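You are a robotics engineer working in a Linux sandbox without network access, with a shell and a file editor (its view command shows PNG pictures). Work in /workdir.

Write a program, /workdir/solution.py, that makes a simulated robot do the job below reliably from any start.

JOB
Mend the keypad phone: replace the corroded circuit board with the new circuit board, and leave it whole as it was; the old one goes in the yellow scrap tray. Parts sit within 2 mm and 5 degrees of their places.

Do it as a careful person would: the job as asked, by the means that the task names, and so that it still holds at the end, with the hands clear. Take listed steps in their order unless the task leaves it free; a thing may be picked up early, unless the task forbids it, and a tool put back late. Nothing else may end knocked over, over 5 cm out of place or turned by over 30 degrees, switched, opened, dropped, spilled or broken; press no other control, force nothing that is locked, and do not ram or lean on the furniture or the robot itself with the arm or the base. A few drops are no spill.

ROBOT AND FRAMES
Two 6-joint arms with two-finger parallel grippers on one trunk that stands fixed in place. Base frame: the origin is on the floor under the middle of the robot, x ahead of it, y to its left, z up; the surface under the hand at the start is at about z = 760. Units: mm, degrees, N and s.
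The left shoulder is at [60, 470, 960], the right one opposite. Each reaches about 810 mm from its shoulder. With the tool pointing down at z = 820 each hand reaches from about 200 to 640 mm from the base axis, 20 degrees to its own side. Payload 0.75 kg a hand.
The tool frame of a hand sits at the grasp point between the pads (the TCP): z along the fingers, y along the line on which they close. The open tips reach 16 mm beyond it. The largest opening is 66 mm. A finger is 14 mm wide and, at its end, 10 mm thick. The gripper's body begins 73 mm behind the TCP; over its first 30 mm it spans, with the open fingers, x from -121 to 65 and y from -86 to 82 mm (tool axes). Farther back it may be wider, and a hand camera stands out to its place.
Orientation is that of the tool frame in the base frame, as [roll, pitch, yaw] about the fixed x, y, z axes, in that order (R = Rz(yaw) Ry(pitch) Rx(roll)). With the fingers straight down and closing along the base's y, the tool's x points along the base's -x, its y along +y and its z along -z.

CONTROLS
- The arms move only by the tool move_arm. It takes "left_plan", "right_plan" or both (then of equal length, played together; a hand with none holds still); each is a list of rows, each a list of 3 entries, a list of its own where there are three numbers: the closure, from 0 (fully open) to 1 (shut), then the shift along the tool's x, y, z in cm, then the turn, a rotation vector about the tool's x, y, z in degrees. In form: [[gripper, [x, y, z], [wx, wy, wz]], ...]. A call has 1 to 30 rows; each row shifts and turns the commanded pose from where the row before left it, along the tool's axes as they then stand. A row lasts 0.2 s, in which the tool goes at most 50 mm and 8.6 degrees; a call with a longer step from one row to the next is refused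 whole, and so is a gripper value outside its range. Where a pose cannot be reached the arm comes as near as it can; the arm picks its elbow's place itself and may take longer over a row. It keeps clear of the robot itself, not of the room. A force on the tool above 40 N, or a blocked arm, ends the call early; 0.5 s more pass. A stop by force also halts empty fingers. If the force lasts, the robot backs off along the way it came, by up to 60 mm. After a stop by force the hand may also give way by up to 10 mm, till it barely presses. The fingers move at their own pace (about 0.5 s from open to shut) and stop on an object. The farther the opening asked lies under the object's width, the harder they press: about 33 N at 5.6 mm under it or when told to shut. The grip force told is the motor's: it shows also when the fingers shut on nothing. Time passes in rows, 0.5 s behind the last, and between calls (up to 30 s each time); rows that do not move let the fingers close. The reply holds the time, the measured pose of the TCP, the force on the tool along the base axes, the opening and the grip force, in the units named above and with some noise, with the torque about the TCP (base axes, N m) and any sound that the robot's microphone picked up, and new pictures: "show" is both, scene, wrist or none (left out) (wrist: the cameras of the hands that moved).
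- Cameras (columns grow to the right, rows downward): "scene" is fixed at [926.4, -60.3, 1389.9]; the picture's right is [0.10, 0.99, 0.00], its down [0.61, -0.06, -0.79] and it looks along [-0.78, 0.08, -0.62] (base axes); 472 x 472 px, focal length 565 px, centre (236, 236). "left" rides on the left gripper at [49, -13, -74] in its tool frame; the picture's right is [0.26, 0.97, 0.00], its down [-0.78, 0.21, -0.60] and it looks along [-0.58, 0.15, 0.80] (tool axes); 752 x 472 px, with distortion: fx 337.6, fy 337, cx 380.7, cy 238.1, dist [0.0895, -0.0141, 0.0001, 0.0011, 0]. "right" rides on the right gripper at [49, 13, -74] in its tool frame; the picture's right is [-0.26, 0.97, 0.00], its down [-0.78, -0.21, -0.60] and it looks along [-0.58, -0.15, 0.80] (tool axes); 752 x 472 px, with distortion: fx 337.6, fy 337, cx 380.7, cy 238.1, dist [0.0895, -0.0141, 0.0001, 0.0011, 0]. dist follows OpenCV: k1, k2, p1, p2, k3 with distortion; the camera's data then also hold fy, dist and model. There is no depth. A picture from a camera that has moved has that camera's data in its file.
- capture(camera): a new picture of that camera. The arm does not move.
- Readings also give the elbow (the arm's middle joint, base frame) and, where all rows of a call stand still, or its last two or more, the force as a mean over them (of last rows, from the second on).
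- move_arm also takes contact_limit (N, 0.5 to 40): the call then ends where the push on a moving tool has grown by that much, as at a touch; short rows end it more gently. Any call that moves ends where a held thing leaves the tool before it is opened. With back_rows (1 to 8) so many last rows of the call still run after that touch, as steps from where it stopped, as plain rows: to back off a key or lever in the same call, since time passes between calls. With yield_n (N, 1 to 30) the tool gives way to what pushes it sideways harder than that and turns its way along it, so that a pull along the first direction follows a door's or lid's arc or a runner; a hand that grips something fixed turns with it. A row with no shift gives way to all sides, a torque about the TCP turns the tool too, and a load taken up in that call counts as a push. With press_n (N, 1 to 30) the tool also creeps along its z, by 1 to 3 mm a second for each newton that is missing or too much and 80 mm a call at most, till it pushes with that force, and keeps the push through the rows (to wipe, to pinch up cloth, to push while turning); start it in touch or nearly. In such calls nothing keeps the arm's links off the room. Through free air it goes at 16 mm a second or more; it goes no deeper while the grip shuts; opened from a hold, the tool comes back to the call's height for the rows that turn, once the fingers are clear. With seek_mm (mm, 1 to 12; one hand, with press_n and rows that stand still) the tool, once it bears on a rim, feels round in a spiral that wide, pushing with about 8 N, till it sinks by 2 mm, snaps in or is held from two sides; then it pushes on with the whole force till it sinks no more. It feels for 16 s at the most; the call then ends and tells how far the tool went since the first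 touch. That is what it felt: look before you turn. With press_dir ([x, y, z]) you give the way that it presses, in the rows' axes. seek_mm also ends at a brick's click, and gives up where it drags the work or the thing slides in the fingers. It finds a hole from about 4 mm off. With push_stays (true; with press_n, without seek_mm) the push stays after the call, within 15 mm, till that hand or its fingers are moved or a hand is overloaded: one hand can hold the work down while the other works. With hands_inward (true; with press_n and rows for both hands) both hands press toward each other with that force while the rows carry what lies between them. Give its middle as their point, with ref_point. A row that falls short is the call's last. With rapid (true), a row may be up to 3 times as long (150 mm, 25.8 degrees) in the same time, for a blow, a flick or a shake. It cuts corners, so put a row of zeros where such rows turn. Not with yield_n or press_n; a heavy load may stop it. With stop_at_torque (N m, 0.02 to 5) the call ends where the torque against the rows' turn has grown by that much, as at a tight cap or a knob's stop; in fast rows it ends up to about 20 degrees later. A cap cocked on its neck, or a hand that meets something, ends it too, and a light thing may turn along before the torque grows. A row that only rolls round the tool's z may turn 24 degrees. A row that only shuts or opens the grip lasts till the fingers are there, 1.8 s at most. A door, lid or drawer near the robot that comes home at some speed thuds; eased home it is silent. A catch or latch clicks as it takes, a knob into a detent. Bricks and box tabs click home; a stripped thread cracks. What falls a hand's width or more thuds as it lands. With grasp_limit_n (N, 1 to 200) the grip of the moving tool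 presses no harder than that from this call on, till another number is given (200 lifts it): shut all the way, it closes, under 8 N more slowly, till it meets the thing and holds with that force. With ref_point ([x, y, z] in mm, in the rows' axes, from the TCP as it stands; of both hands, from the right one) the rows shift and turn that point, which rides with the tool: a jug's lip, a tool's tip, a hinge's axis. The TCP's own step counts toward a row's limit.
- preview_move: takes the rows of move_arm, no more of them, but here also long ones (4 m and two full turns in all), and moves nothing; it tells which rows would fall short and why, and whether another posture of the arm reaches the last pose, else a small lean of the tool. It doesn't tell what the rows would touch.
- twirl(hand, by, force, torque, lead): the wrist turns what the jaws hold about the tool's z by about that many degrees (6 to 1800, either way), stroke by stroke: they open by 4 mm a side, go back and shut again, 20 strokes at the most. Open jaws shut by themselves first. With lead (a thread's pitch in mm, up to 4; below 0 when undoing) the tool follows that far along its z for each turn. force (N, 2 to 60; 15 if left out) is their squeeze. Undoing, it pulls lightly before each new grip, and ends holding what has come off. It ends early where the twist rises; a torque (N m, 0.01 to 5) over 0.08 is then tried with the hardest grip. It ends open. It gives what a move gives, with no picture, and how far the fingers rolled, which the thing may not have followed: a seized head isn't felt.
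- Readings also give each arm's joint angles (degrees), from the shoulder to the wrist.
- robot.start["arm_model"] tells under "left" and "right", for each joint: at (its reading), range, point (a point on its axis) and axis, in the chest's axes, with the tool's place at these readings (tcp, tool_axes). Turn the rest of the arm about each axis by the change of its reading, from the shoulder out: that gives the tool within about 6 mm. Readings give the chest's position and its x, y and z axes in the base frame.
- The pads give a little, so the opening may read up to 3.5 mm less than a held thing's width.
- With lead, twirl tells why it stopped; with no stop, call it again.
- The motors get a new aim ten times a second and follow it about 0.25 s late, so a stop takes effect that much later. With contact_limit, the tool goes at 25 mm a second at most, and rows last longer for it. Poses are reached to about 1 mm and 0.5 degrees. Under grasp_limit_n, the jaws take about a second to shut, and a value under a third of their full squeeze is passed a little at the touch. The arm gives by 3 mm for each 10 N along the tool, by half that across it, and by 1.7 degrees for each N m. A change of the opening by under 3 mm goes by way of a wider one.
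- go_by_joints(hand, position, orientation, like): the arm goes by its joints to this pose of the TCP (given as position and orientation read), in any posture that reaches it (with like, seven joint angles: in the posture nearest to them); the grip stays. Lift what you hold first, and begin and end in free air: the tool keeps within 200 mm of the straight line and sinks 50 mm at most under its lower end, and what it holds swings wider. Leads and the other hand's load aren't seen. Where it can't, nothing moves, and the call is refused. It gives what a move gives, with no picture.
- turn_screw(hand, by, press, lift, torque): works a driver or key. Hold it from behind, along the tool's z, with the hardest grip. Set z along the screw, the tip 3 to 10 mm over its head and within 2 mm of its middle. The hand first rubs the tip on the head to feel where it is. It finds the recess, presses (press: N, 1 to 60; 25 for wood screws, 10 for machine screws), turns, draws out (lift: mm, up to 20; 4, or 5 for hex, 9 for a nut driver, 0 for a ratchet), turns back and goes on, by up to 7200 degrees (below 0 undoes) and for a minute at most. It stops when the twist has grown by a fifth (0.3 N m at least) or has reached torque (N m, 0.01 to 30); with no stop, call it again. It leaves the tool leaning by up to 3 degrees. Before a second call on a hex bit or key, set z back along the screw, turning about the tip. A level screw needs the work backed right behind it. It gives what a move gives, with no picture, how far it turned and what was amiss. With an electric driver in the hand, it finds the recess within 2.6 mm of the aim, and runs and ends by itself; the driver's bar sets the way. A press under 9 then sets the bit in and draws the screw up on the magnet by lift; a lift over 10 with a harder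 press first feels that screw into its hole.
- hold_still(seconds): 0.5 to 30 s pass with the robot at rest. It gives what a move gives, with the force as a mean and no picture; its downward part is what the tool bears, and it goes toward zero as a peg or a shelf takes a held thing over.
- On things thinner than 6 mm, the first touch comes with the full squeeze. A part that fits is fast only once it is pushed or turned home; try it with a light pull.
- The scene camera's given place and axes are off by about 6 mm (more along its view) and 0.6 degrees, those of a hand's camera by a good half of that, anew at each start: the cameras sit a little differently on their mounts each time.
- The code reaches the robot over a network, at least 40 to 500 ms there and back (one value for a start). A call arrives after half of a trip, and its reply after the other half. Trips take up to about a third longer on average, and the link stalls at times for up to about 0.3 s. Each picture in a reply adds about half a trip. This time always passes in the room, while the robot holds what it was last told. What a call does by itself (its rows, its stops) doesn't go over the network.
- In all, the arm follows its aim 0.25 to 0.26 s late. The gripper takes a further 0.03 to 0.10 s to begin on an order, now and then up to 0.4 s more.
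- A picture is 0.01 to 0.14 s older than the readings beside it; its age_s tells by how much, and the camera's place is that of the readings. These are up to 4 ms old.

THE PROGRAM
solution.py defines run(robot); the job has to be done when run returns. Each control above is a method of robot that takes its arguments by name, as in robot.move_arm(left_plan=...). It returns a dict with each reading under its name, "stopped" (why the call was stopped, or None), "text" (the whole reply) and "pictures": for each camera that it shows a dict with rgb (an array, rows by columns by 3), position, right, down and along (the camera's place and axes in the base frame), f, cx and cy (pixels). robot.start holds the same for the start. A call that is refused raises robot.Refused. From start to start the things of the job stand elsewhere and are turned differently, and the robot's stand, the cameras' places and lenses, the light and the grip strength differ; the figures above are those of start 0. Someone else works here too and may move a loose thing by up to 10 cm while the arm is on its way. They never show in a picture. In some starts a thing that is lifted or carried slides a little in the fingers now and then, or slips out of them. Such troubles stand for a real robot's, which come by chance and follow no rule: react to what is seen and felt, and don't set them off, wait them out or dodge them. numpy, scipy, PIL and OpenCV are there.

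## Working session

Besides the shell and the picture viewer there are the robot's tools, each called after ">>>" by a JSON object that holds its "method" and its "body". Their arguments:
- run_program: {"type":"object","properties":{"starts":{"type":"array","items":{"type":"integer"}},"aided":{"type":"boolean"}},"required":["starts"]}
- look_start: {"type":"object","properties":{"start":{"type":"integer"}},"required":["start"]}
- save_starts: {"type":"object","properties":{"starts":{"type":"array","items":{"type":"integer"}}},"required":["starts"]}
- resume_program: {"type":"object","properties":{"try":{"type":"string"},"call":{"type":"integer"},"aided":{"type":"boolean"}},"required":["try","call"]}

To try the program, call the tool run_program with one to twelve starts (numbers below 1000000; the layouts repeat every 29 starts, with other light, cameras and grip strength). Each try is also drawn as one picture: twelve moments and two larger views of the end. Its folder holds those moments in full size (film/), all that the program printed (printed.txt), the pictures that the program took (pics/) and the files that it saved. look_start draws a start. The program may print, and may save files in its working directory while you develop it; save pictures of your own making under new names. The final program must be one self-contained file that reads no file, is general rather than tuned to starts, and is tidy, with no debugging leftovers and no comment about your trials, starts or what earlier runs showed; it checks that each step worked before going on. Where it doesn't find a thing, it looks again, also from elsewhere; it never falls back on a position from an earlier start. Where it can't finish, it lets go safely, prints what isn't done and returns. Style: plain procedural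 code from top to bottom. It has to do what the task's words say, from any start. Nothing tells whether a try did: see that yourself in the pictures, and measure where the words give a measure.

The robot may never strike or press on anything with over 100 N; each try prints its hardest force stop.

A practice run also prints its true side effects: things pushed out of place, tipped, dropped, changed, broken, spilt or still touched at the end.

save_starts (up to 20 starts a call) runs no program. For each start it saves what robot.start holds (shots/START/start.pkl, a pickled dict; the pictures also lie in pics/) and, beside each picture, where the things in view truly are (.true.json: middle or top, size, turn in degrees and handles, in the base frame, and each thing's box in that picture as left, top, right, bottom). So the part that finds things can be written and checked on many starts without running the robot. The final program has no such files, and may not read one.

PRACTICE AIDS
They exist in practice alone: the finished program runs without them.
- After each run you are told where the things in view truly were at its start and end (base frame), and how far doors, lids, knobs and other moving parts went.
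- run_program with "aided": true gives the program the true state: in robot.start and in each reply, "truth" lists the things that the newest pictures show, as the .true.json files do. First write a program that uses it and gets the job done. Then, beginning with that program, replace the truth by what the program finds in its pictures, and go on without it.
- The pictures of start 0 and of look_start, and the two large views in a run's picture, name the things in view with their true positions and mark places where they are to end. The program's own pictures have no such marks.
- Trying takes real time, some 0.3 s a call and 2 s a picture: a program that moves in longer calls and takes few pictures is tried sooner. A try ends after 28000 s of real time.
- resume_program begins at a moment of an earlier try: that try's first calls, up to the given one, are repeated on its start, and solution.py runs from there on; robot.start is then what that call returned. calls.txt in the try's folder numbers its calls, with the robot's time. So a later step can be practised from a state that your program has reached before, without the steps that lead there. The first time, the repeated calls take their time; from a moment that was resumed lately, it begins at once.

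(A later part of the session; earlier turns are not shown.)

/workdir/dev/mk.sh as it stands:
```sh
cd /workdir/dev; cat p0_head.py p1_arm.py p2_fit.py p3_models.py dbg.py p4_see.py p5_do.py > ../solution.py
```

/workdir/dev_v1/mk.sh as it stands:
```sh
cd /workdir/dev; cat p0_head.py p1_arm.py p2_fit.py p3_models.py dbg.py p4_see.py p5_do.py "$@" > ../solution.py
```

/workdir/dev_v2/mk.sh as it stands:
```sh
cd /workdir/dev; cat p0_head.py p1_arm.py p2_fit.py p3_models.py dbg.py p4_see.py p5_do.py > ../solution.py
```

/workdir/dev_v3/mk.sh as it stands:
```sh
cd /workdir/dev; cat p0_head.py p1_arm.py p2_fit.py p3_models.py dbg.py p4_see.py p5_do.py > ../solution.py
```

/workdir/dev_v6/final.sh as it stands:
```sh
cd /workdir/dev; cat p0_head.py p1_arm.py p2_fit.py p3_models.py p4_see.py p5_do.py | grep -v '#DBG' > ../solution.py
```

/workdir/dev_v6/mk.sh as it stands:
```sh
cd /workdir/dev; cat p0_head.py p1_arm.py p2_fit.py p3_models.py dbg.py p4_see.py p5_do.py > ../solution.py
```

>>> {"method": "run_program", "body": {"starts": [89,107,108,109,110,111,112,113,114,121,122,125]}}

```text
start 89: the program ran to its end; ended at 572 s after 192 calls; force stops 0; side effects: none; picture: runs/045_start89/film.png
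truly, at the start (base frame, mm): new circuit board middle [318.0, 139.0, 763.0], turned -88.0 degrees; inner frame middle [350.0, 50.0, 792.0], turned -90.0 degrees; blue back cover middle [350.0, 50.0, 798.0], turned -90.0 degrees; yellow scrap tray top [350.0, -115.0, 764.0], turned -90.0 degrees; board rest middle [350.0, 195.0, 765.0], turned -90.0 degrees; yellow scrap tray middle [350.0, -115.0, 771.0], turned -90.0 degrees; keypad phone holder middle [350.0, 50.0, 774.0], turned -90.0 degrees; charging plug middle [423.0, -280.0, 763.0], turned -90.0 degrees; charging cable middle [391.0, -363.0, 763.0]; phone with a flat battery middle [550.0, -210.0, 764.0], turned 90.0 degrees; spare battery middle [565.0, -140.0, 763.0], turned -90.0 degrees; spare battery middle [565.0, -75.0, 763.0], turned -90.0 degrees; spare battery middle [565.0, -10.0, 763.0], turned -90.0 degrees
truly, at the end (base frame, mm): inner frame middle [350.0, 50.0, 792.0], turned -89.0 degrees; blue back cover middle [350.0, 50.0, 798.0], turned -90.0 degrees; corroded circuit board middle [349.0, -114.0, 767.0], turned -89.0 degrees; yellow scrap tray top [350.0, -115.0, 764.0], turned -90.0 degrees; charging cable middle [391.0, -363.0, 763.0]; board rest middle [349.0, 193.0, 765.0], turned -89.0 degrees; charging plug middle [423.0, -280.0, 763.0], turned -90.0 degrees; yellow scrap tray middle [350.0, -115.0, 771.0], turned -90.0 degrees; bench charger middle [490.0, -510.0, 777.0], turned -90.0 degrees; keypad phone holder middle [350.0, 50.0, 774.0], turned -90.0 degrees; phone with a flat battery middle [550.0, -210.0, 764.0], turned 90.0 degrees; warming plate key middle [610.0, -440.0, 788.0], slid to -0.0 (shut 0.0, open 2.0)
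truly, parts that move: warming plate key slides from 0 (shut) to 2 (open) mm: -0 at the start, -0 to -0 on the way, -0 at the end; short tweezers leg turns from 0 (shut) to 3 (open) degrees: -0 at the start, -0 to -0 on the way, -0 at the end; long tweezers leg turns from 0 (shut) to 3 (open) degrees: -0 at the start, -0 to -0 on the way, -0 at the end
The phone is mended and the old board is in the tray.

start 107: the program ran to its end; ended at 665 s after 185 calls; force stops 0; side effects: none; picture: runs/045_start107/film.png
truly, at the start (base frame, mm): new circuit board middle [462.0, 180.0, 769.0], turned 19.0 degrees; inner frame middle [450.0, -50.0, 792.0], turned -90.0 degrees; blue back cover middle [450.0, -50.0, 798.0], turned -90.0 degrees; yellow scrap tray top [450.0, -215.0, 764.0], turned -90.0 degrees; board rest middle [525.0, 133.0, 765.0], turned -99.0 degrees; keypad phone holder middle [450.0, -50.0, 774.0], turned -90.0 degrees; yellow scrap tray middle [450.0, -215.0, 771.0], turned -90.0 degrees; charging plug middle [523.0, -380.0, 763.0], turned -90.0 degrees; spare battery middle [665.0, -110.0, 763.0], turned -90.0 degrees
truly, at the end (base frame, mm): new circuit board middle [450.0, -49.0, 789.0], turned -90.0 degrees; inner frame middle [450.0, -49.0, 792.0], turned -90.0 degrees; blue back cover middle [450.0, -49.0, 798.0], turned -90.0 degrees; corroded circuit board middle [451.0, -214.0, 767.0], turned -90.0 degrees; yellow scrap tray top [450.0, -215.0, 764.0], turned -90.0 degrees; yellow scrap tray middle [450.0, -215.0, 771.0], turned -90.0 degrees; charging plug middle [523.0, -380.0, 763.0], turned -90.0 degrees; charging cable middle [491.0, -463.0, 763.0]; keypad phone holder middle [450.0, -49.0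, 774.0], turned -90.0 degrees; board rest middle [525.0, 133.0, 765.0], turned -99.0 degrees; phone with a flat battery middle [650.0, -310.0, 764.0], turned 90.0 degrees
truly, parts that move: warming plate key slides from 0 (shut) to 2 (open) mm: -0 at the start, -0 to -0 on the way, -0 at the end
The phone is mended and the old board is in the tray.

start 108: the program ran to its end; ended at 583 s after 195 calls; force stops 0; side effects: none; picture: runs/045_start108/film.png
truly, at the start (base frame, mm): new circuit board middle [397.0, 169.0, 765.0], turned -161.0 degrees; inner frame middle [450.0, -50.0, 792.0], turned -90.0 degrees; blue back cover middle [450.0, -50.0, 798.0], turned -90.0 degrees; yellow scrap tray top [450.0, -215.0, 764.0], turned -90.0 degrees; board rest middle [450.0, 95.0, 765.0], turned -90.0 degrees; keypad phone holder middle [450.0, -50.0, 774.0], turned -90.0 degrees; yellow scrap tray middle [450.0, -215.0, 771.0], turned -90.0 degrees; charging plug middle [523.0, -380.0, 763.0], turned -90.0 degrees; spare battery middle [665.0, -175.0, 763.0], turned -90.0 degrees; charging cable middle [491.0, -463.0, 763.0]; spare battery middle [665.0, -110.0, 763.0], turned -90.0 degrees
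truly, at the end (base frame, mm): new circuit board middle [450.0, -49.0, 789.0], turned -90.0 degrees; inner frame middle [451.0, -49.0, 792.0], turned -90.0 degrees; blue back cover middle [451.0, -49.0, 798.0], turned -90.0 degrees; corroded circuit board middle [450.0, -215.0, 767.0], turned -91.0 degrees; yellow scrap tray top [450.0, -216.0, 764.0], turned -90.0 degrees; yellow scrap tray middle [450.0, -216.0, 771.0], turned -90.0 degrees; charging cable middle [491.0, -463.0, 763.0]; charging plug middle [523.0, -380.0, 763.0], turned -90.0 degrees; board rest middle [450.0, 95.0, 765.0], turned -90.0 degrees; keypad phone holder middle [451.0, -49.0, 774.0], turned -90.0 degrees; phone with a flat battery middle [650.0, -310.0, 764.0], turned 90.0 degrees
truly, parts that move: warming plate key slides from 0 (shut) to 2 (open) mm: -0 at the start, -0 to -0 on the way, -0 at the end
the right hand was stopped: stopped in row 6 (right hand): the held thing left the tool; the commanded pose is now the measured one
The phone is mended and the old board is in the tray.

start 109: the program ran to its end; ended at 546 s after 180 calls; force stops 0; side effects: none; picture: runs/045_start109/film.png
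truly, at the start (base frame, mm): new circuit board middle [453.0, 107.0, 771.0], turned -142.0 degrees; inner frame middle [450.0, -50.0, 792.0], turned -90.0 degrees; blue back cover middle [450.0, -50.0, 798.0], turned -90.0 degrees; yellow scrap tray top [450.0, -215.0, 764.0], turned -90.0 degrees; board rest middle [481.0, 134.0, 765.0], turned -89.0 degrees; keypad phone holder middle [450.0, -50.0, 774.0], turned -90.0 degrees; yellow scrap tray middle [450.0, -215.0, 771.0], turned -90.0 degrees; charging plug middle [523.0, -380.0, 763.0], turned -90.0 degrees; charging cable middle [491.0, -463.0, 763.0]; spare battery middle [665.0, -110.0, 763.0], turned -90.0 degrees
truly, at the end (base frame, mm): new circuit board middle [450.0, -50.0, 789.0], turned -90.0 degrees; inner frame middle [450.0, -50.0, 792.0], turned -90.0 degrees; blue back cover middle [450.0, -50.0, 798.0], turned -90.0 degrees; corroded circuit board middle [450.0, -217.0, 767.0], turned -90.0 degrees; yellow scrap tray top [450.0, -215.0, 764.0], turned -90.0 degrees; yellow scrap tray middle [450.0, -215.0, 771.0], turned -90.0 degrees; charging plug middle [523.0, -380.0, 763.0], turned -90.0 degrees; charging cable middle [491.0, -463.0, 763.0]; board rest middle [481.0, 134.0, 765.0], turned -89.0 degrees; keypad phone holder middle [450.0, -50.0, 774.0], turned -90.0 degrees; phone with a flat battery middle [650.0, -310.0, 764.0], turned 90.0 degrees
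truly, parts that move: warming plate key slides from 0 (shut) to 2 (open) mm: -0 at the start, -0 to -0 on the way, -0 at the end
The phone is mended and the old board is in the tray.

start 110: the program ran to its end; ended at 553 s after 180 calls; force stops 0; side effects: none; picture: runs/045_start110/film.png
truly, at the start (base frame, mm): new circuit board middle [451.0, 209.0, 763.0], turned 109.0 degrees; inner frame middle [450.0, -50.0, 792.0], turned -90.0 degrees; blue back cover middle [450.0, -50.0, 798.0], turned -90.0 degrees; yellow scrap tray top [450.0, -215.0, 764.0], turned -90.0 degrees; yellow scrap tray middle [450.0, -215.0, 771.0], turned -90.0 degrees; board rest middle [450.0, 95.0, 765.0], turned -90.0 degrees; keypad phone holder middle [450.0, -50.0, 774.0], turned -90.0 degrees; charging plug middle [523.0, -380.0, 763.0], turned -90.0 degrees; charging cable middle [491.0, -463.0, 763.0]; phone with a flat battery middle [650.0, -310.0, 764.0], turned 90.0 degrees; spare battery middle [665.0, -240.0, 763.0], turned -90.0 degrees; spare battery middle [665.0, -175.0, 763.0], turned -90.0 degrees; spare battery middle [665.0, -110.0, 763.0], turned -90.0 degrees
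truly, at the end (base frame, mm): new circuit board middle [450.0, -51.0, 789.0], turned -90.0 degrees; inner frame middle [450.0, -51.0, 792.0], turned -90.0 degrees; blue back cover middle [450.0, -51.0, 798.0], turned -90.0 degrees; corroded circuit board middle [450.0, -215.0, 767.0], turned -89.0 degrees; yellow scrap tray top [450.0, -215.0, 764.0], turned -90.0 degrees; yellow scrap tray middle [450.0, -215.0, 771.0], turned -90.0 degrees; charging plug middle [523.0, -380.0, 763.0], turned -90.0 degrees; charging cable middle [491.0, -463.0, 763.0]; keypad phone holder middle [450.0, -51.0, 774.0], turned -90.0 degrees; board rest middle [450.0, 95.0, 765.0], turned -90.0 degrees; phone with a flat battery middle [650.0, -310.0, 764.0], turned 90.0 degrees; spare battery middle [665.0, -240.0, 763.0], turned -90.0 degrees
truly, parts that move: warming plate key slides from 0 (shut) to 2 (open) mm: -0 at the start, -0 to -0 on the way, -0 at the end
the right hand was stopped: stopped in row 21 (right hand): the held thing left the tool; the commanded pose is now the measured one
The phone is mended and the old board is in the tray.

start 111: the program ran to its end; ended at 586 s after 169 calls; force stops 0; side effects: none; picture: runs/045_start111/film.png
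truly, at the start (base frame, mm): new circuit board middle [442.0, 239.0, 765.0], turned 90.0 degrees; inner frame middle [350.0, 50.0, 792.0], turned -90.0 degrees; blue back cover middle [350.0, 50.0, 798.0], turned -90.0 degrees; yellow scrap tray top [350.0, -115.0, 764.0], turned -90.0 degrees; board rest middle [432.0, 190.0, 765.0], turned -104.0 degrees; yellow scrap tray middle [350.0, -115.0, 771.0], turned -90.0 degrees; keypad phone holder middle [350.0, 50.0, 774.0], turned -90.0 degrees; charging plug middle [423.0, -280.0, 763.0], turned -90.0 degrees; spare battery middle [565.0, -10.0, 763.0], turned -90.0 degrees; charging cable middle [391.0, -363.0, 763.0]; spare battery middle [565.0, -75.0, 763.0], turned -90.0 degrees; spare battery middle [565.0, -140.0, 763.0], turned -90.0 degrees; phone with a flat battery middle [550.0, -210.0, 764.0], turned 90.0 degrees
truly, at the end (base frame, mm): inner frame middle [350.0, 48.0, 792.0], turned -90.0 degrees; blue back cover middle [350.0, 48.0, 798.0], turned -90.0 degrees; corroded circuit board middle [350.0, -114.0, 767.0], turned -90.0 degrees; yellow scrap tray top [350.0, -115.0, 764.0], turned -90.0 degrees; charging cable middle [391.0, -363.0, 763.0]; charging plug middle [423.0, -280.0, 763.0], turned -90.0 degrees; board rest middle [432.0, 190.0, 765.0], turned -104.0 degrees; yellow scrap tray middle [350.0, -115.0, 771.0], turned -90.0 degrees; bench charger middle [490.0, -510.0, 777.0], turned -90.0 degrees; keypad phone holder middle [350.0, 48.0, 774.0], turned -90.0 degrees; phone with a flat battery middle [550.0, -210.0, 764.0], turned 90.0 degrees; warming plate key middle [610.0, -440.0, 788.0], slid to -0.0 (shut 0.0, open 2.0); spare battery middle [565.0, -140.0, 763.0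], turned -90.0 degrees
truly, parts that move: warming plate key slides from 0 (shut) to 2 (open) mm: -0 at the start, -0 to -0 on the way, -0 at the end
The phone is mended and the old board is in the tray.

start 112: the program ran to its end; ended at 497 s after 170 calls; force stops 0; side effects: none; picture: runs/045_start112/film.png
truly, at the start (base frame, mm): new circuit board middle [385.0, 235.0, 769.0], turned 27.0 degrees; inner frame middle [400.0, 50.0, 792.0], turned -90.0 degrees; blue back cover middle [400.0, 50.0, 798.0], turned -90.0 degrees; yellow scrap tray top [400.0, -115.0, 764.0], turned -90.0 degrees; yellow scrap tray middle [400.0, -115.0, 771.0], turned -90.0 degrees; board rest middle [447.0, 185.0, 765.0], turned -119.0 degrees; keypad phone holder middle [400.0, 50.0, 774.0], turned -90.0 degrees; charging plug middle [473.0, -280.0, 763.0], turned -90.0 degrees; spare battery middle [615.0, -75.0, 763.0], turned -90.0 degrees; spare battery middle [615.0, -140.0, 763.0], turned -90.0 degrees; phone with a flat battery middle [600.0, -210.0, 764.0], turned 90.0 degrees; spare battery middle [615.0, -10.0, 763.0], turned -90.0 degrees; charging cable middle [441.0, -363.0, 763.0]; finger cot box middle [740.0, 394.0, 778.0], turned -61.0 degrees; rubber band middle [784.0, 244.0, 761.0]; spare parts box middle [740.0, 508.0, 793.0], turned -90.0 degrees
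truly, at the end (base frame, mm): inner frame middle [400.0, 49.0, 792.0], turned -90.0 degrees; blue back cover middle [400.0, 49.0, 798.0], turned -90.0 degrees; corroded circuit board middle [400.0, -116.0, 767.0], turned -90.0 degrees; yellow scrap tray top [400.0, -119.0, 764.0], turned -90.0 degrees; charging cable middle [441.0, -363.0, 763.0]; charging plug middle [473.0, -280.0, 763.0], turned -90.0 degrees; board rest middle [447.0, 185.0, 765.0], turned -119.0 degrees; yellow scrap tray middle [400.0, -119.0, 771.0], turned -90.0 degrees; keypad phone holder middle [400.0, 49.0, 774.0], turned -90.0 degrees; bench charger middle [540.0, -510.0, 777.0], turned -90.0 degrees; phone with a flat battery middle [600.0, -210.0, 764.0], turned 90.0 degrees; warming plate key middle [660.0, -440.0, 788.0], slid to -0.0 (shut 0.0, open 2.0); spare battery middle [615.0, -140.0, 763.0], turned -90.0 degrees
truly, parts that move: warming plate key slides from 0 (shut) to 2 (open) mm: -0 at the start, -0 to -0 on the way, -0 at the end
The phone is mended and the old board is in the tray.

start 113: the program ran to its end; ended at 558 s after 162 calls; force stops 0; side effects: none; picture: runs/045_start113/film.png
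truly, at the start (base frame, mm): new circuit board middle [435.0, 167.0, 765.0], turned -146.0 degrees; inner frame middle [350.0, 0.0, 792.0], turned -90.0 degrees; blue back cover middle [350.0, 0.0, 798.0], turned -90.0 degrees; yellow scrap tray top [350.0, -165.0, 764.0], turned -90.0 degrees; board rest middle [350.0, 145.0, 765.0], turned -90.0 degrees; yellow scrap tray middle [350.0, -165.0, 771.0], turned -90.0 degrees; keypad phone holder middle [350.0, 0.0, 774.0], turned -90.0 degrees; charging plug middle [423.0, -330.0, 763.0], turned -90.0 degrees; spare battery middle [565.0, -125.0, 763.0], turned -90.0 degrees; spare battery middle [565.0, -60.0, 763.0], turned -90.0 degrees; spare battery middle [565.0, -190.0, 763.0], turned -90.0 degrees; phone with a flat battery middle [550.0, -260.0, 764.0], turned 90.0 degrees; charging cable middle [391.0, -413.0, 763.0]
truly, at the end (base frame, mm): inner frame middle [350.0, 0.0, 792.0], turned -90.0 degrees; blue back cover middle [350.0, 0.0, 798.0], turned -90.0 degrees; corroded circuit board middle [347.0, -166.0, 767.0], turned -90.0 degrees; yellow scrap tray top [349.0, -166.0, 764.0], turned -90.0 degrees; charging cable middle [391.0, -413.0, 763.0]; charging plug middle [423.0, -330.0, 763.0], turned -90.0 degrees; yellow scrap tray middle [349.0, -166.0, 771.0], turned -90.0 degrees; board rest middle [350.0, 145.0, 765.0], turned -90.0 degrees; phone with a flat battery middle [550.0, -260.0, 764.0], turned 90.0 degrees; bench charger middle [490.0, -560.0, 777.0], turned -90.0 degrees; spare battery middle [565.0, -190.0, 763.0], turned -90.0 degrees; keypad phone holder middle [350.0, 0.0, 774.0], turned -90.0 degrees; warming plate key middle [610.0, -490.0, 788.0], slid to -0.0 (shut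 0.0, open 2.0); spare battery middle [565.0, -125.0, 763.0], turned -90.0 degrees
truly, parts that move: warming plate key slides from 0 (shut) to 2 (open) mm: -0 at the start, -0 to -0 on the way, -0 at the end; short tweezers leg turns from 0 (shut) to 3 (open) degrees: -0 at the start, -0 to -0 on the way, -0 at the end
The phone is mended and the old board is in the tray.

start 114: the program ran to its end; ended at 540 s after 168 calls; force stops 0; side effects: none; picture: runs/045_start114/film.png
truly, at the start (base frame, mm): new circuit board middle [449.0, 185.0, 769.0], turned 140.0 degrees; inner frame middle [350.0, 0.0, 792.0], turned -90.0 degrees; blue back cover middle [350.0, 0.0, 798.0], turned -90.0 degrees; yellow scrap tray top [350.0, -165.0, 764.0], turned -90.0 degrees; board rest middle [426.0, 130.0, 765.0], turned -114.0 degrees; keypad phone holder middle [350.0, 0.0, 774.0], turned -90.0 degrees; yellow scrap tray middle [350.0, -165.0, 771.0], turned -90.0 degrees; spare battery middle [565.0, -60.0, 763.0], turned -90.0 degrees; charging plug middle [423.0, -330.0, 763.0], turned -90.0 degrees; spare battery middle [565.0, -125.0, 763.0], turned -90.0 degrees; spare battery middle [565.0, -190.0, 763.0], turned -90.0 degrees; phone with a flat battery middle [550.0, -260.0, 764.0], turned 90.0 degrees; finger cot box middle [690.0, 344.0, 778.0], turned -61.0 degrees; charging cable middle [391.0, -413.0, 763.0]; rubber band middle [734.0, 195.0, 761.0]
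truly, at the end (base frame, mm): inner frame middle [350.0, -1.0, 792.0], turned -90.0 degrees; blue back cover middle [350.0, -1.0, 798.0], turned -90.0 degrees; corroded circuit board middle [348.0, -166.0, 767.0], turned -89.0 degrees; yellow scrap tray top [350.0, -165.0, 764.0], turned -90.0 degrees; charging plug middle [423.0, -330.0, 763.0], turned -90.0 degrees; charging cable middle [391.0, -413.0, 763.0]; yellow scrap tray middle [350.0, -165.0, 771.0], turned -90.0 degrees; board rest middle [426.0, 130.0, 765.0], turned -114.0 degrees; phone with a flat battery middle [550.0, -260.0, 764.0], turned 90.0 degrees; bench charger middle [490.0, -560.0, 777.0], turned -90.0 degrees; spare battery middle [565.0, -190.0, 763.0], turned -90.0 degrees; keypad phone holder middle [350.0, -1.0, 774.0], turned -90.0 degrees; spare battery middle [565.0, -125.0, 763.0], turned -90.0 degrees; warming plate key middle [610.0, -490.0, 788.0], slid to -0.0 (shut 0.0, open 2.0)
truly, parts that move: warming plate key slides from 0 (shut) to 2 (open) mm: -0 at the start, -0 to -0 on the way, -0 at the end
The phone is mended and the old board is in the tray.

start 121: the program ran to its end; ended at 553 s after 181 calls; force stops 0; side effects: none; picture: runs/045_start121/film.png
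truly, at the start (base frame, mm): new circuit board middle [472.0, 174.0, 768.0], turned 139.0 degrees; inner frame middle [450.0, -50.0, 792.0], turned -90.0 degrees; blue back cover middle [450.0, -50.0, 798.0], turned -90.0 degrees; yellow scrap tray top [450.0, -215.0, 764.0], turned -90.0 degrees; yellow scrap tray middle [450.0, -215.0, 771.0], turned -90.0 degrees; keypad phone holder middle [450.0, -50.0, 774.0], turned -90.0 degrees; board rest middle [425.0, 102.0, 765.0], turned -73.0 degrees; charging plug middle [523.0, -380.0, 763.0], turned -90.0 degrees; spare battery middle [665.0, -175.0, 763.0], turned -90.0 degrees; spare battery middle [665.0, -110.0, 763.0], turned -90.0 degrees; spare battery middle [665.0, -240.0, 763.0], turned -90.0 degrees; phone with a flat battery middle [650.0, -310.0, 764.0], turned 90.0 degrees; charging cable middle [491.0, -463.0, 763.0]
truly, at the end (base frame, mm): new circuit board middle [450.0, -50.0, 789.0], turned -90.0 degrees; inner frame middle [450.0, -50.0, 792.0], turned -90.0 degrees; blue back cover middle [450.0, -50.0, 798.0], turned -90.0 degrees; corroded circuit board middle [448.0, -215.0, 767.0], turned -90.0 degrees; yellow scrap tray top [450.0, -215.0, 764.0], turned -90.0 degrees; yellow scrap tray middle [450.0, -215.0, 771.0], turned -90.0 degrees; charging plug middle [523.0, -380.0, 763.0], turned -90.0 degrees; charging cable middle [491.0, -463.0, 763.0]; board rest middle [425.0, 102.0, 765.0], turned -73.0 degrees; keypad phone holder middle [450.0, -50.0, 774.0], turned -90.0 degrees; phone with a flat battery middle [650.0, -310.0, 764.0], turned 90.0 degrees
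truly, parts that move: warming plate key slides from 0 (shut) to 2 (open) mm: -0 at the start, -0 to -0 on the way, -0 at the end
The phone is mended and the old board is in the tray.

start 122: the program ran to its end; ended at 550 s after 176 calls; force stops 0; side effects: none; picture: runs/045_start122/film.png
truly, at the start (base frame, mm): new circuit board middle [532.0, 204.0, 763.0], turned -91.0 degrees; inner frame middle [450.0, -50.0, 792.0], turned -90.0 degrees; blue back cover middle [450.0, -50.0, 798.0], turned -90.0 degrees; yellow scrap tray top [450.0, -215.0, 764.0], turned -90.0 degrees; board rest middle [450.0, 95.0, 765.0], turned -90.0 degrees; keypad phone holder middle [450.0, -50.0, 774.0], turned -90.0 degrees; yellow scrap tray middle [450.0, -215.0, 771.0], turned -90.0 degrees
truly, at the end (base frame, mm): new circuit board middle [450.0, -50.0, 789.0], turned -90.0 degrees; inner frame middle [450.0, -50.0, 792.0], turned -90.0 degrees; blue back cover middle [450.0, -50.0, 798.0], turned -90.0 degrees; corroded circuit board middle [451.0, -215.0, 767.0], turned -88.0 degrees; yellow scrap tray top [450.0, -213.0, 764.0], turned -91.0 degrees; yellow scrap tray middle [450.0, -213.0, 771.0], turned -91.0 degrees; charging plug middle [523.0, -380.0, 763.0], turned -90.0 degrees; charging cable middle [491.0, -463.0, 763.0]; board rest middle [450.0, 95.0, 765.0], turned -90.0 degrees; keypad phone holder middle [450.0, -50.0, 774.0], turned -90.0 degrees; phone with a flat battery middle [650.0, -310.0, 764.0], turned 90.0 degrees
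truly, parts that move: warming plate key slides from 0 (shut) to 2 (open) mm: -0 at the start, -0 to -0 on the way, -0 at the end
The phone is mended and the old board is in the tray.

start 125: the program ran to its end; ended at 546 s after 180 calls; force stops 0; side effects: none; picture: runs/045_start125/film.png
truly, at the start (base frame, mm): new circuit board middle [375.0, 188.0, 763.0], turned 92.0 degrees; inner frame middle [450.0, -50.0, 792.0], turned -90.0 degrees; blue back cover middle [450.0, -50.0, 798.0], turned -90.0 degrees; yellow scrap tray top [450.0, -215.0, 764.0], turned -90.0 degrees; board rest middle [450.0, 95.0, 765.0], turned -90.0 degrees; yellow scrap tray middle [450.0, -215.0, 771.0], turned -90.0 degrees; keypad phone holder middle [450.0, -50.0, 774.0], turned -90.0 degrees; charging plug middle [523.0, -380.0, 763.0], turned -90.0 degrees; charging cable middle [491.0, -463.0, 763.0]; spare battery middle [665.0, -175.0, 763.0], turned -90.0 degrees; spare battery middle [665.0, -240.0, 763.0], turned -90.0 degrees; phone with a flat battery middle [650.0, -310.0, 764.0], turned 90.0 degrees; spare battery middle [665.0, -110.0, 763.0], turned -90.0 degrees
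truly, at the end (base frame, mm): new circuit board middle [450.0, -50.0, 789.0], turned -90.0 degrees; inner frame middle [450.0, -50.0, 792.0], turned -90.0 degrees; blue back cover middle [450.0, -50.0, 798.0], turned -90.0 degrees; corroded circuit board middle [449.0, -217.0, 766.0], turned -89.0 degrees; yellow scrap tray top [450.0, -219.0, 764.0], turned -90.0 degrees; yellow scrap tray middle [450.0, -219.0, 771.0], turned -90.0 degrees; charging plug middle [523.0, -380.0, 763.0], turned -90.0 degrees; charging cable middle [491.0, -463.0, 763.0]; board rest middle [450.0, 95.0, 765.0], turned -90.0 degrees; keypad phone holder middle [450.0, -50.0, 774.0], turned -90.0 degrees; phone with a flat battery middle [650.0, -310.0, 764.0], turned 90.0 degrees
truly, parts that move: warming plate key slides from 0 (shut) to 2 (open) mm: -0 at the start, -0 to -0 on the way, -0 at the end
The phone is mended and the old board is in the tray.
```

```bash
cd /workdir; cp -r dev dev_v7; sh dev/final.sh; cp solution.py final_v2.py; sh dev/mk.sh; sh tmp/snd.sh 045; grep -c -E "survey" runs/045_*/trace.txt | sed 's/.*start//; s/.trace.txt//' | tr '\n' ' '; grep -h -E "faint" runs/04[45]_*/trace.txt | head; grep -E "find|glance" runs/045_start107/trace.txt runs/044_start119/trace.txt | cut -d/ -f3- | cut -c11-170; df -h /workdir | tail -1; du -sh runs
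```

```text
045_start107: car pop bar far pop otr nsl nsr fsr snap bsr csr snap OK 0.4 [ 0.4  0.1 -0.   0.3]
045_start108: car pop bar far pop otr nsl nsr fsr snap bsr SLIP bsr bsr csr snap OK 0.1 [ 0.3 -0.   0.   0.4]
045_start109: car pop bar far pop otr nsl nsr fsr snap bsr csr snap OK 0.1 [ 0.1 -0.1 -0.3 -0.2]
045_start110: car pop bar SLIP far pop otr nsl nsr fsr snap bsr csr snap OK 0.0 [0.5 0.1 0.  0.4]
045_start111: cal pop bal fal pop otl otr nsl fsl snap bsl csl snap OK 0.2 [0.2 0.2 0.4 0.4]
045_start112: cal pop bal fal pop otl otr nsl fsl snap bsl csl snap OK 0.4 [0.5 0.4 0.6 0.6]
045_start113: cal pop bal fal pop otr nsl fsl snap bsl csl snap OK 0.3 [0.  0.1 0.2 0.1]
045_start114: cal pop bal fal pop otr nsl fsl snap bsl csl snap OK 0.3 [0.3 0.2 1.2 1.3]
045_start121: car pop bar far pop otr nsl nsr fsr snap bsr csr snap OK 0.1 [ 0.2 -0.1 -0.3  0.1]
045_start122: car pop bar far pop otr nsl nsr fsr snap bsr csr snap OK 0.3 [-0.4 -0.5 -0.9 -0.8]
045_start125: car pop bar far pop otr nsl nsr fsr snap bsr csr snap OK 0.2 [ 0.2  0.  -0.1  0.1]
045_start89: cal pop bal fal pop otl otr nsl nsl fsl snap bsl csl snap OK 0.4 [0.3 0.1 0.7 0.9]
107:7 108:7 109:6 110:7 111:5 112:5 113:5 114:9 121:6 122:6 125:6 89:8 faint 0.5263157894736842
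find holder False  hol m1.18 0.91/0.91 [444.2 -52.9 767.8  -1.1   0.2   0.4]
find tray False  tra m1.15 0.93/0.75 [ 439.1 -225.4  756.    -2.5    0.7    0. ]
find new board False  new m1.02 0.84/0.66 [452.4 173.4 765.7  -7.   -1.7 108.2]
  2   47 l glance [410.7 -17.9 864.   -3.6  -8.2 -52.5] F [-3.  4. -2.] o 65.8   tra 0.84/0.76 tray [ 439.4 -216.   760.     0.     0.    -1.4]
find new board [452.4 173.4]  new m1.03 0.85/0.66 [450.4 176.3 773.2  -0.3  -4.2 109.3]
  5   60 l glance [ 403.9  208.2 1001.1   -0.2    0.   -35. ] F [-2.  2. -1.] o 65.8   new 0.84/0.64 new board [450.7 176.3 773.4  -0.   -4.  109.3]
  8   80 r glance [419.  -83.4 867.5   0.2   0.   46.3] F [0. 0. 0.] o 65.8   tra 0.78/0.66 tray [ 437. -221.  760.    0.    0.    1.]
find holder False  hol m0.99 0.77/0.77 [360.9  41.1 753.9  -1.5  -0.1   0.2]
find holder [360.6  48. ]  hol m1.19 0.96/0.82 [336.   62.3 758.5   0.5   4.3  -0.5]
find tray False  tra m1.17 0.93/0.83 [ 359.8 -119.1  754.6   -3.     0.2   -0. ]
find new board False  new m0.96 0.82/0.55 [ 375.9  187.7  764.7    6.1    9.  -134.3]
  3   40 l glance [316.1  90.7 868.5   0.5   0.2 -53.5] F [-1.  3.  0.] o 65.8   tra 0.46/0.53 tra m0.50 0.40/0.40 tray [335.7 -98.4 760.    0.    0.   -3.5]
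find new board [375.9 187.7]  new m0.89 0.74/0.58 [ 349.7  204.6  770.     5.1    9.9 -134.8]
find new board [350.   0.]  new m0.50 0.38/0.49 [554.5 -57.5 763.2  -2.2   6.2  -3.4]
find new board [350. 170.]  new m0.90 0.75/0.59 [ 349.5  204.5  770.2    5.3    9.8 -134.9]
  9   81 r glance [321.9  34.2 872.2  -0.3   0.6  62.5] F [0. 1. 0.] o 66.1   tra 0.69/0.79 tray [ 333.4 -100.9  760.     0.     0.    -0.4]
find new board [490.   0.]  new m1.10 0.90/0.77 [ 357.2  207.5  775.2    5.1   11.  -134.2]
 12   94 l glance [313.8 243.7 997.   -0.1   0.2 -39.3] F [-1. -1. -1.] o 65.8   new 0.75/0.57 new board [ 349.2  204.6  771.6    6.9   10.  -134.5]
/dev/vda        252G  7.5G   74G  10% /
5.9G	runs
```

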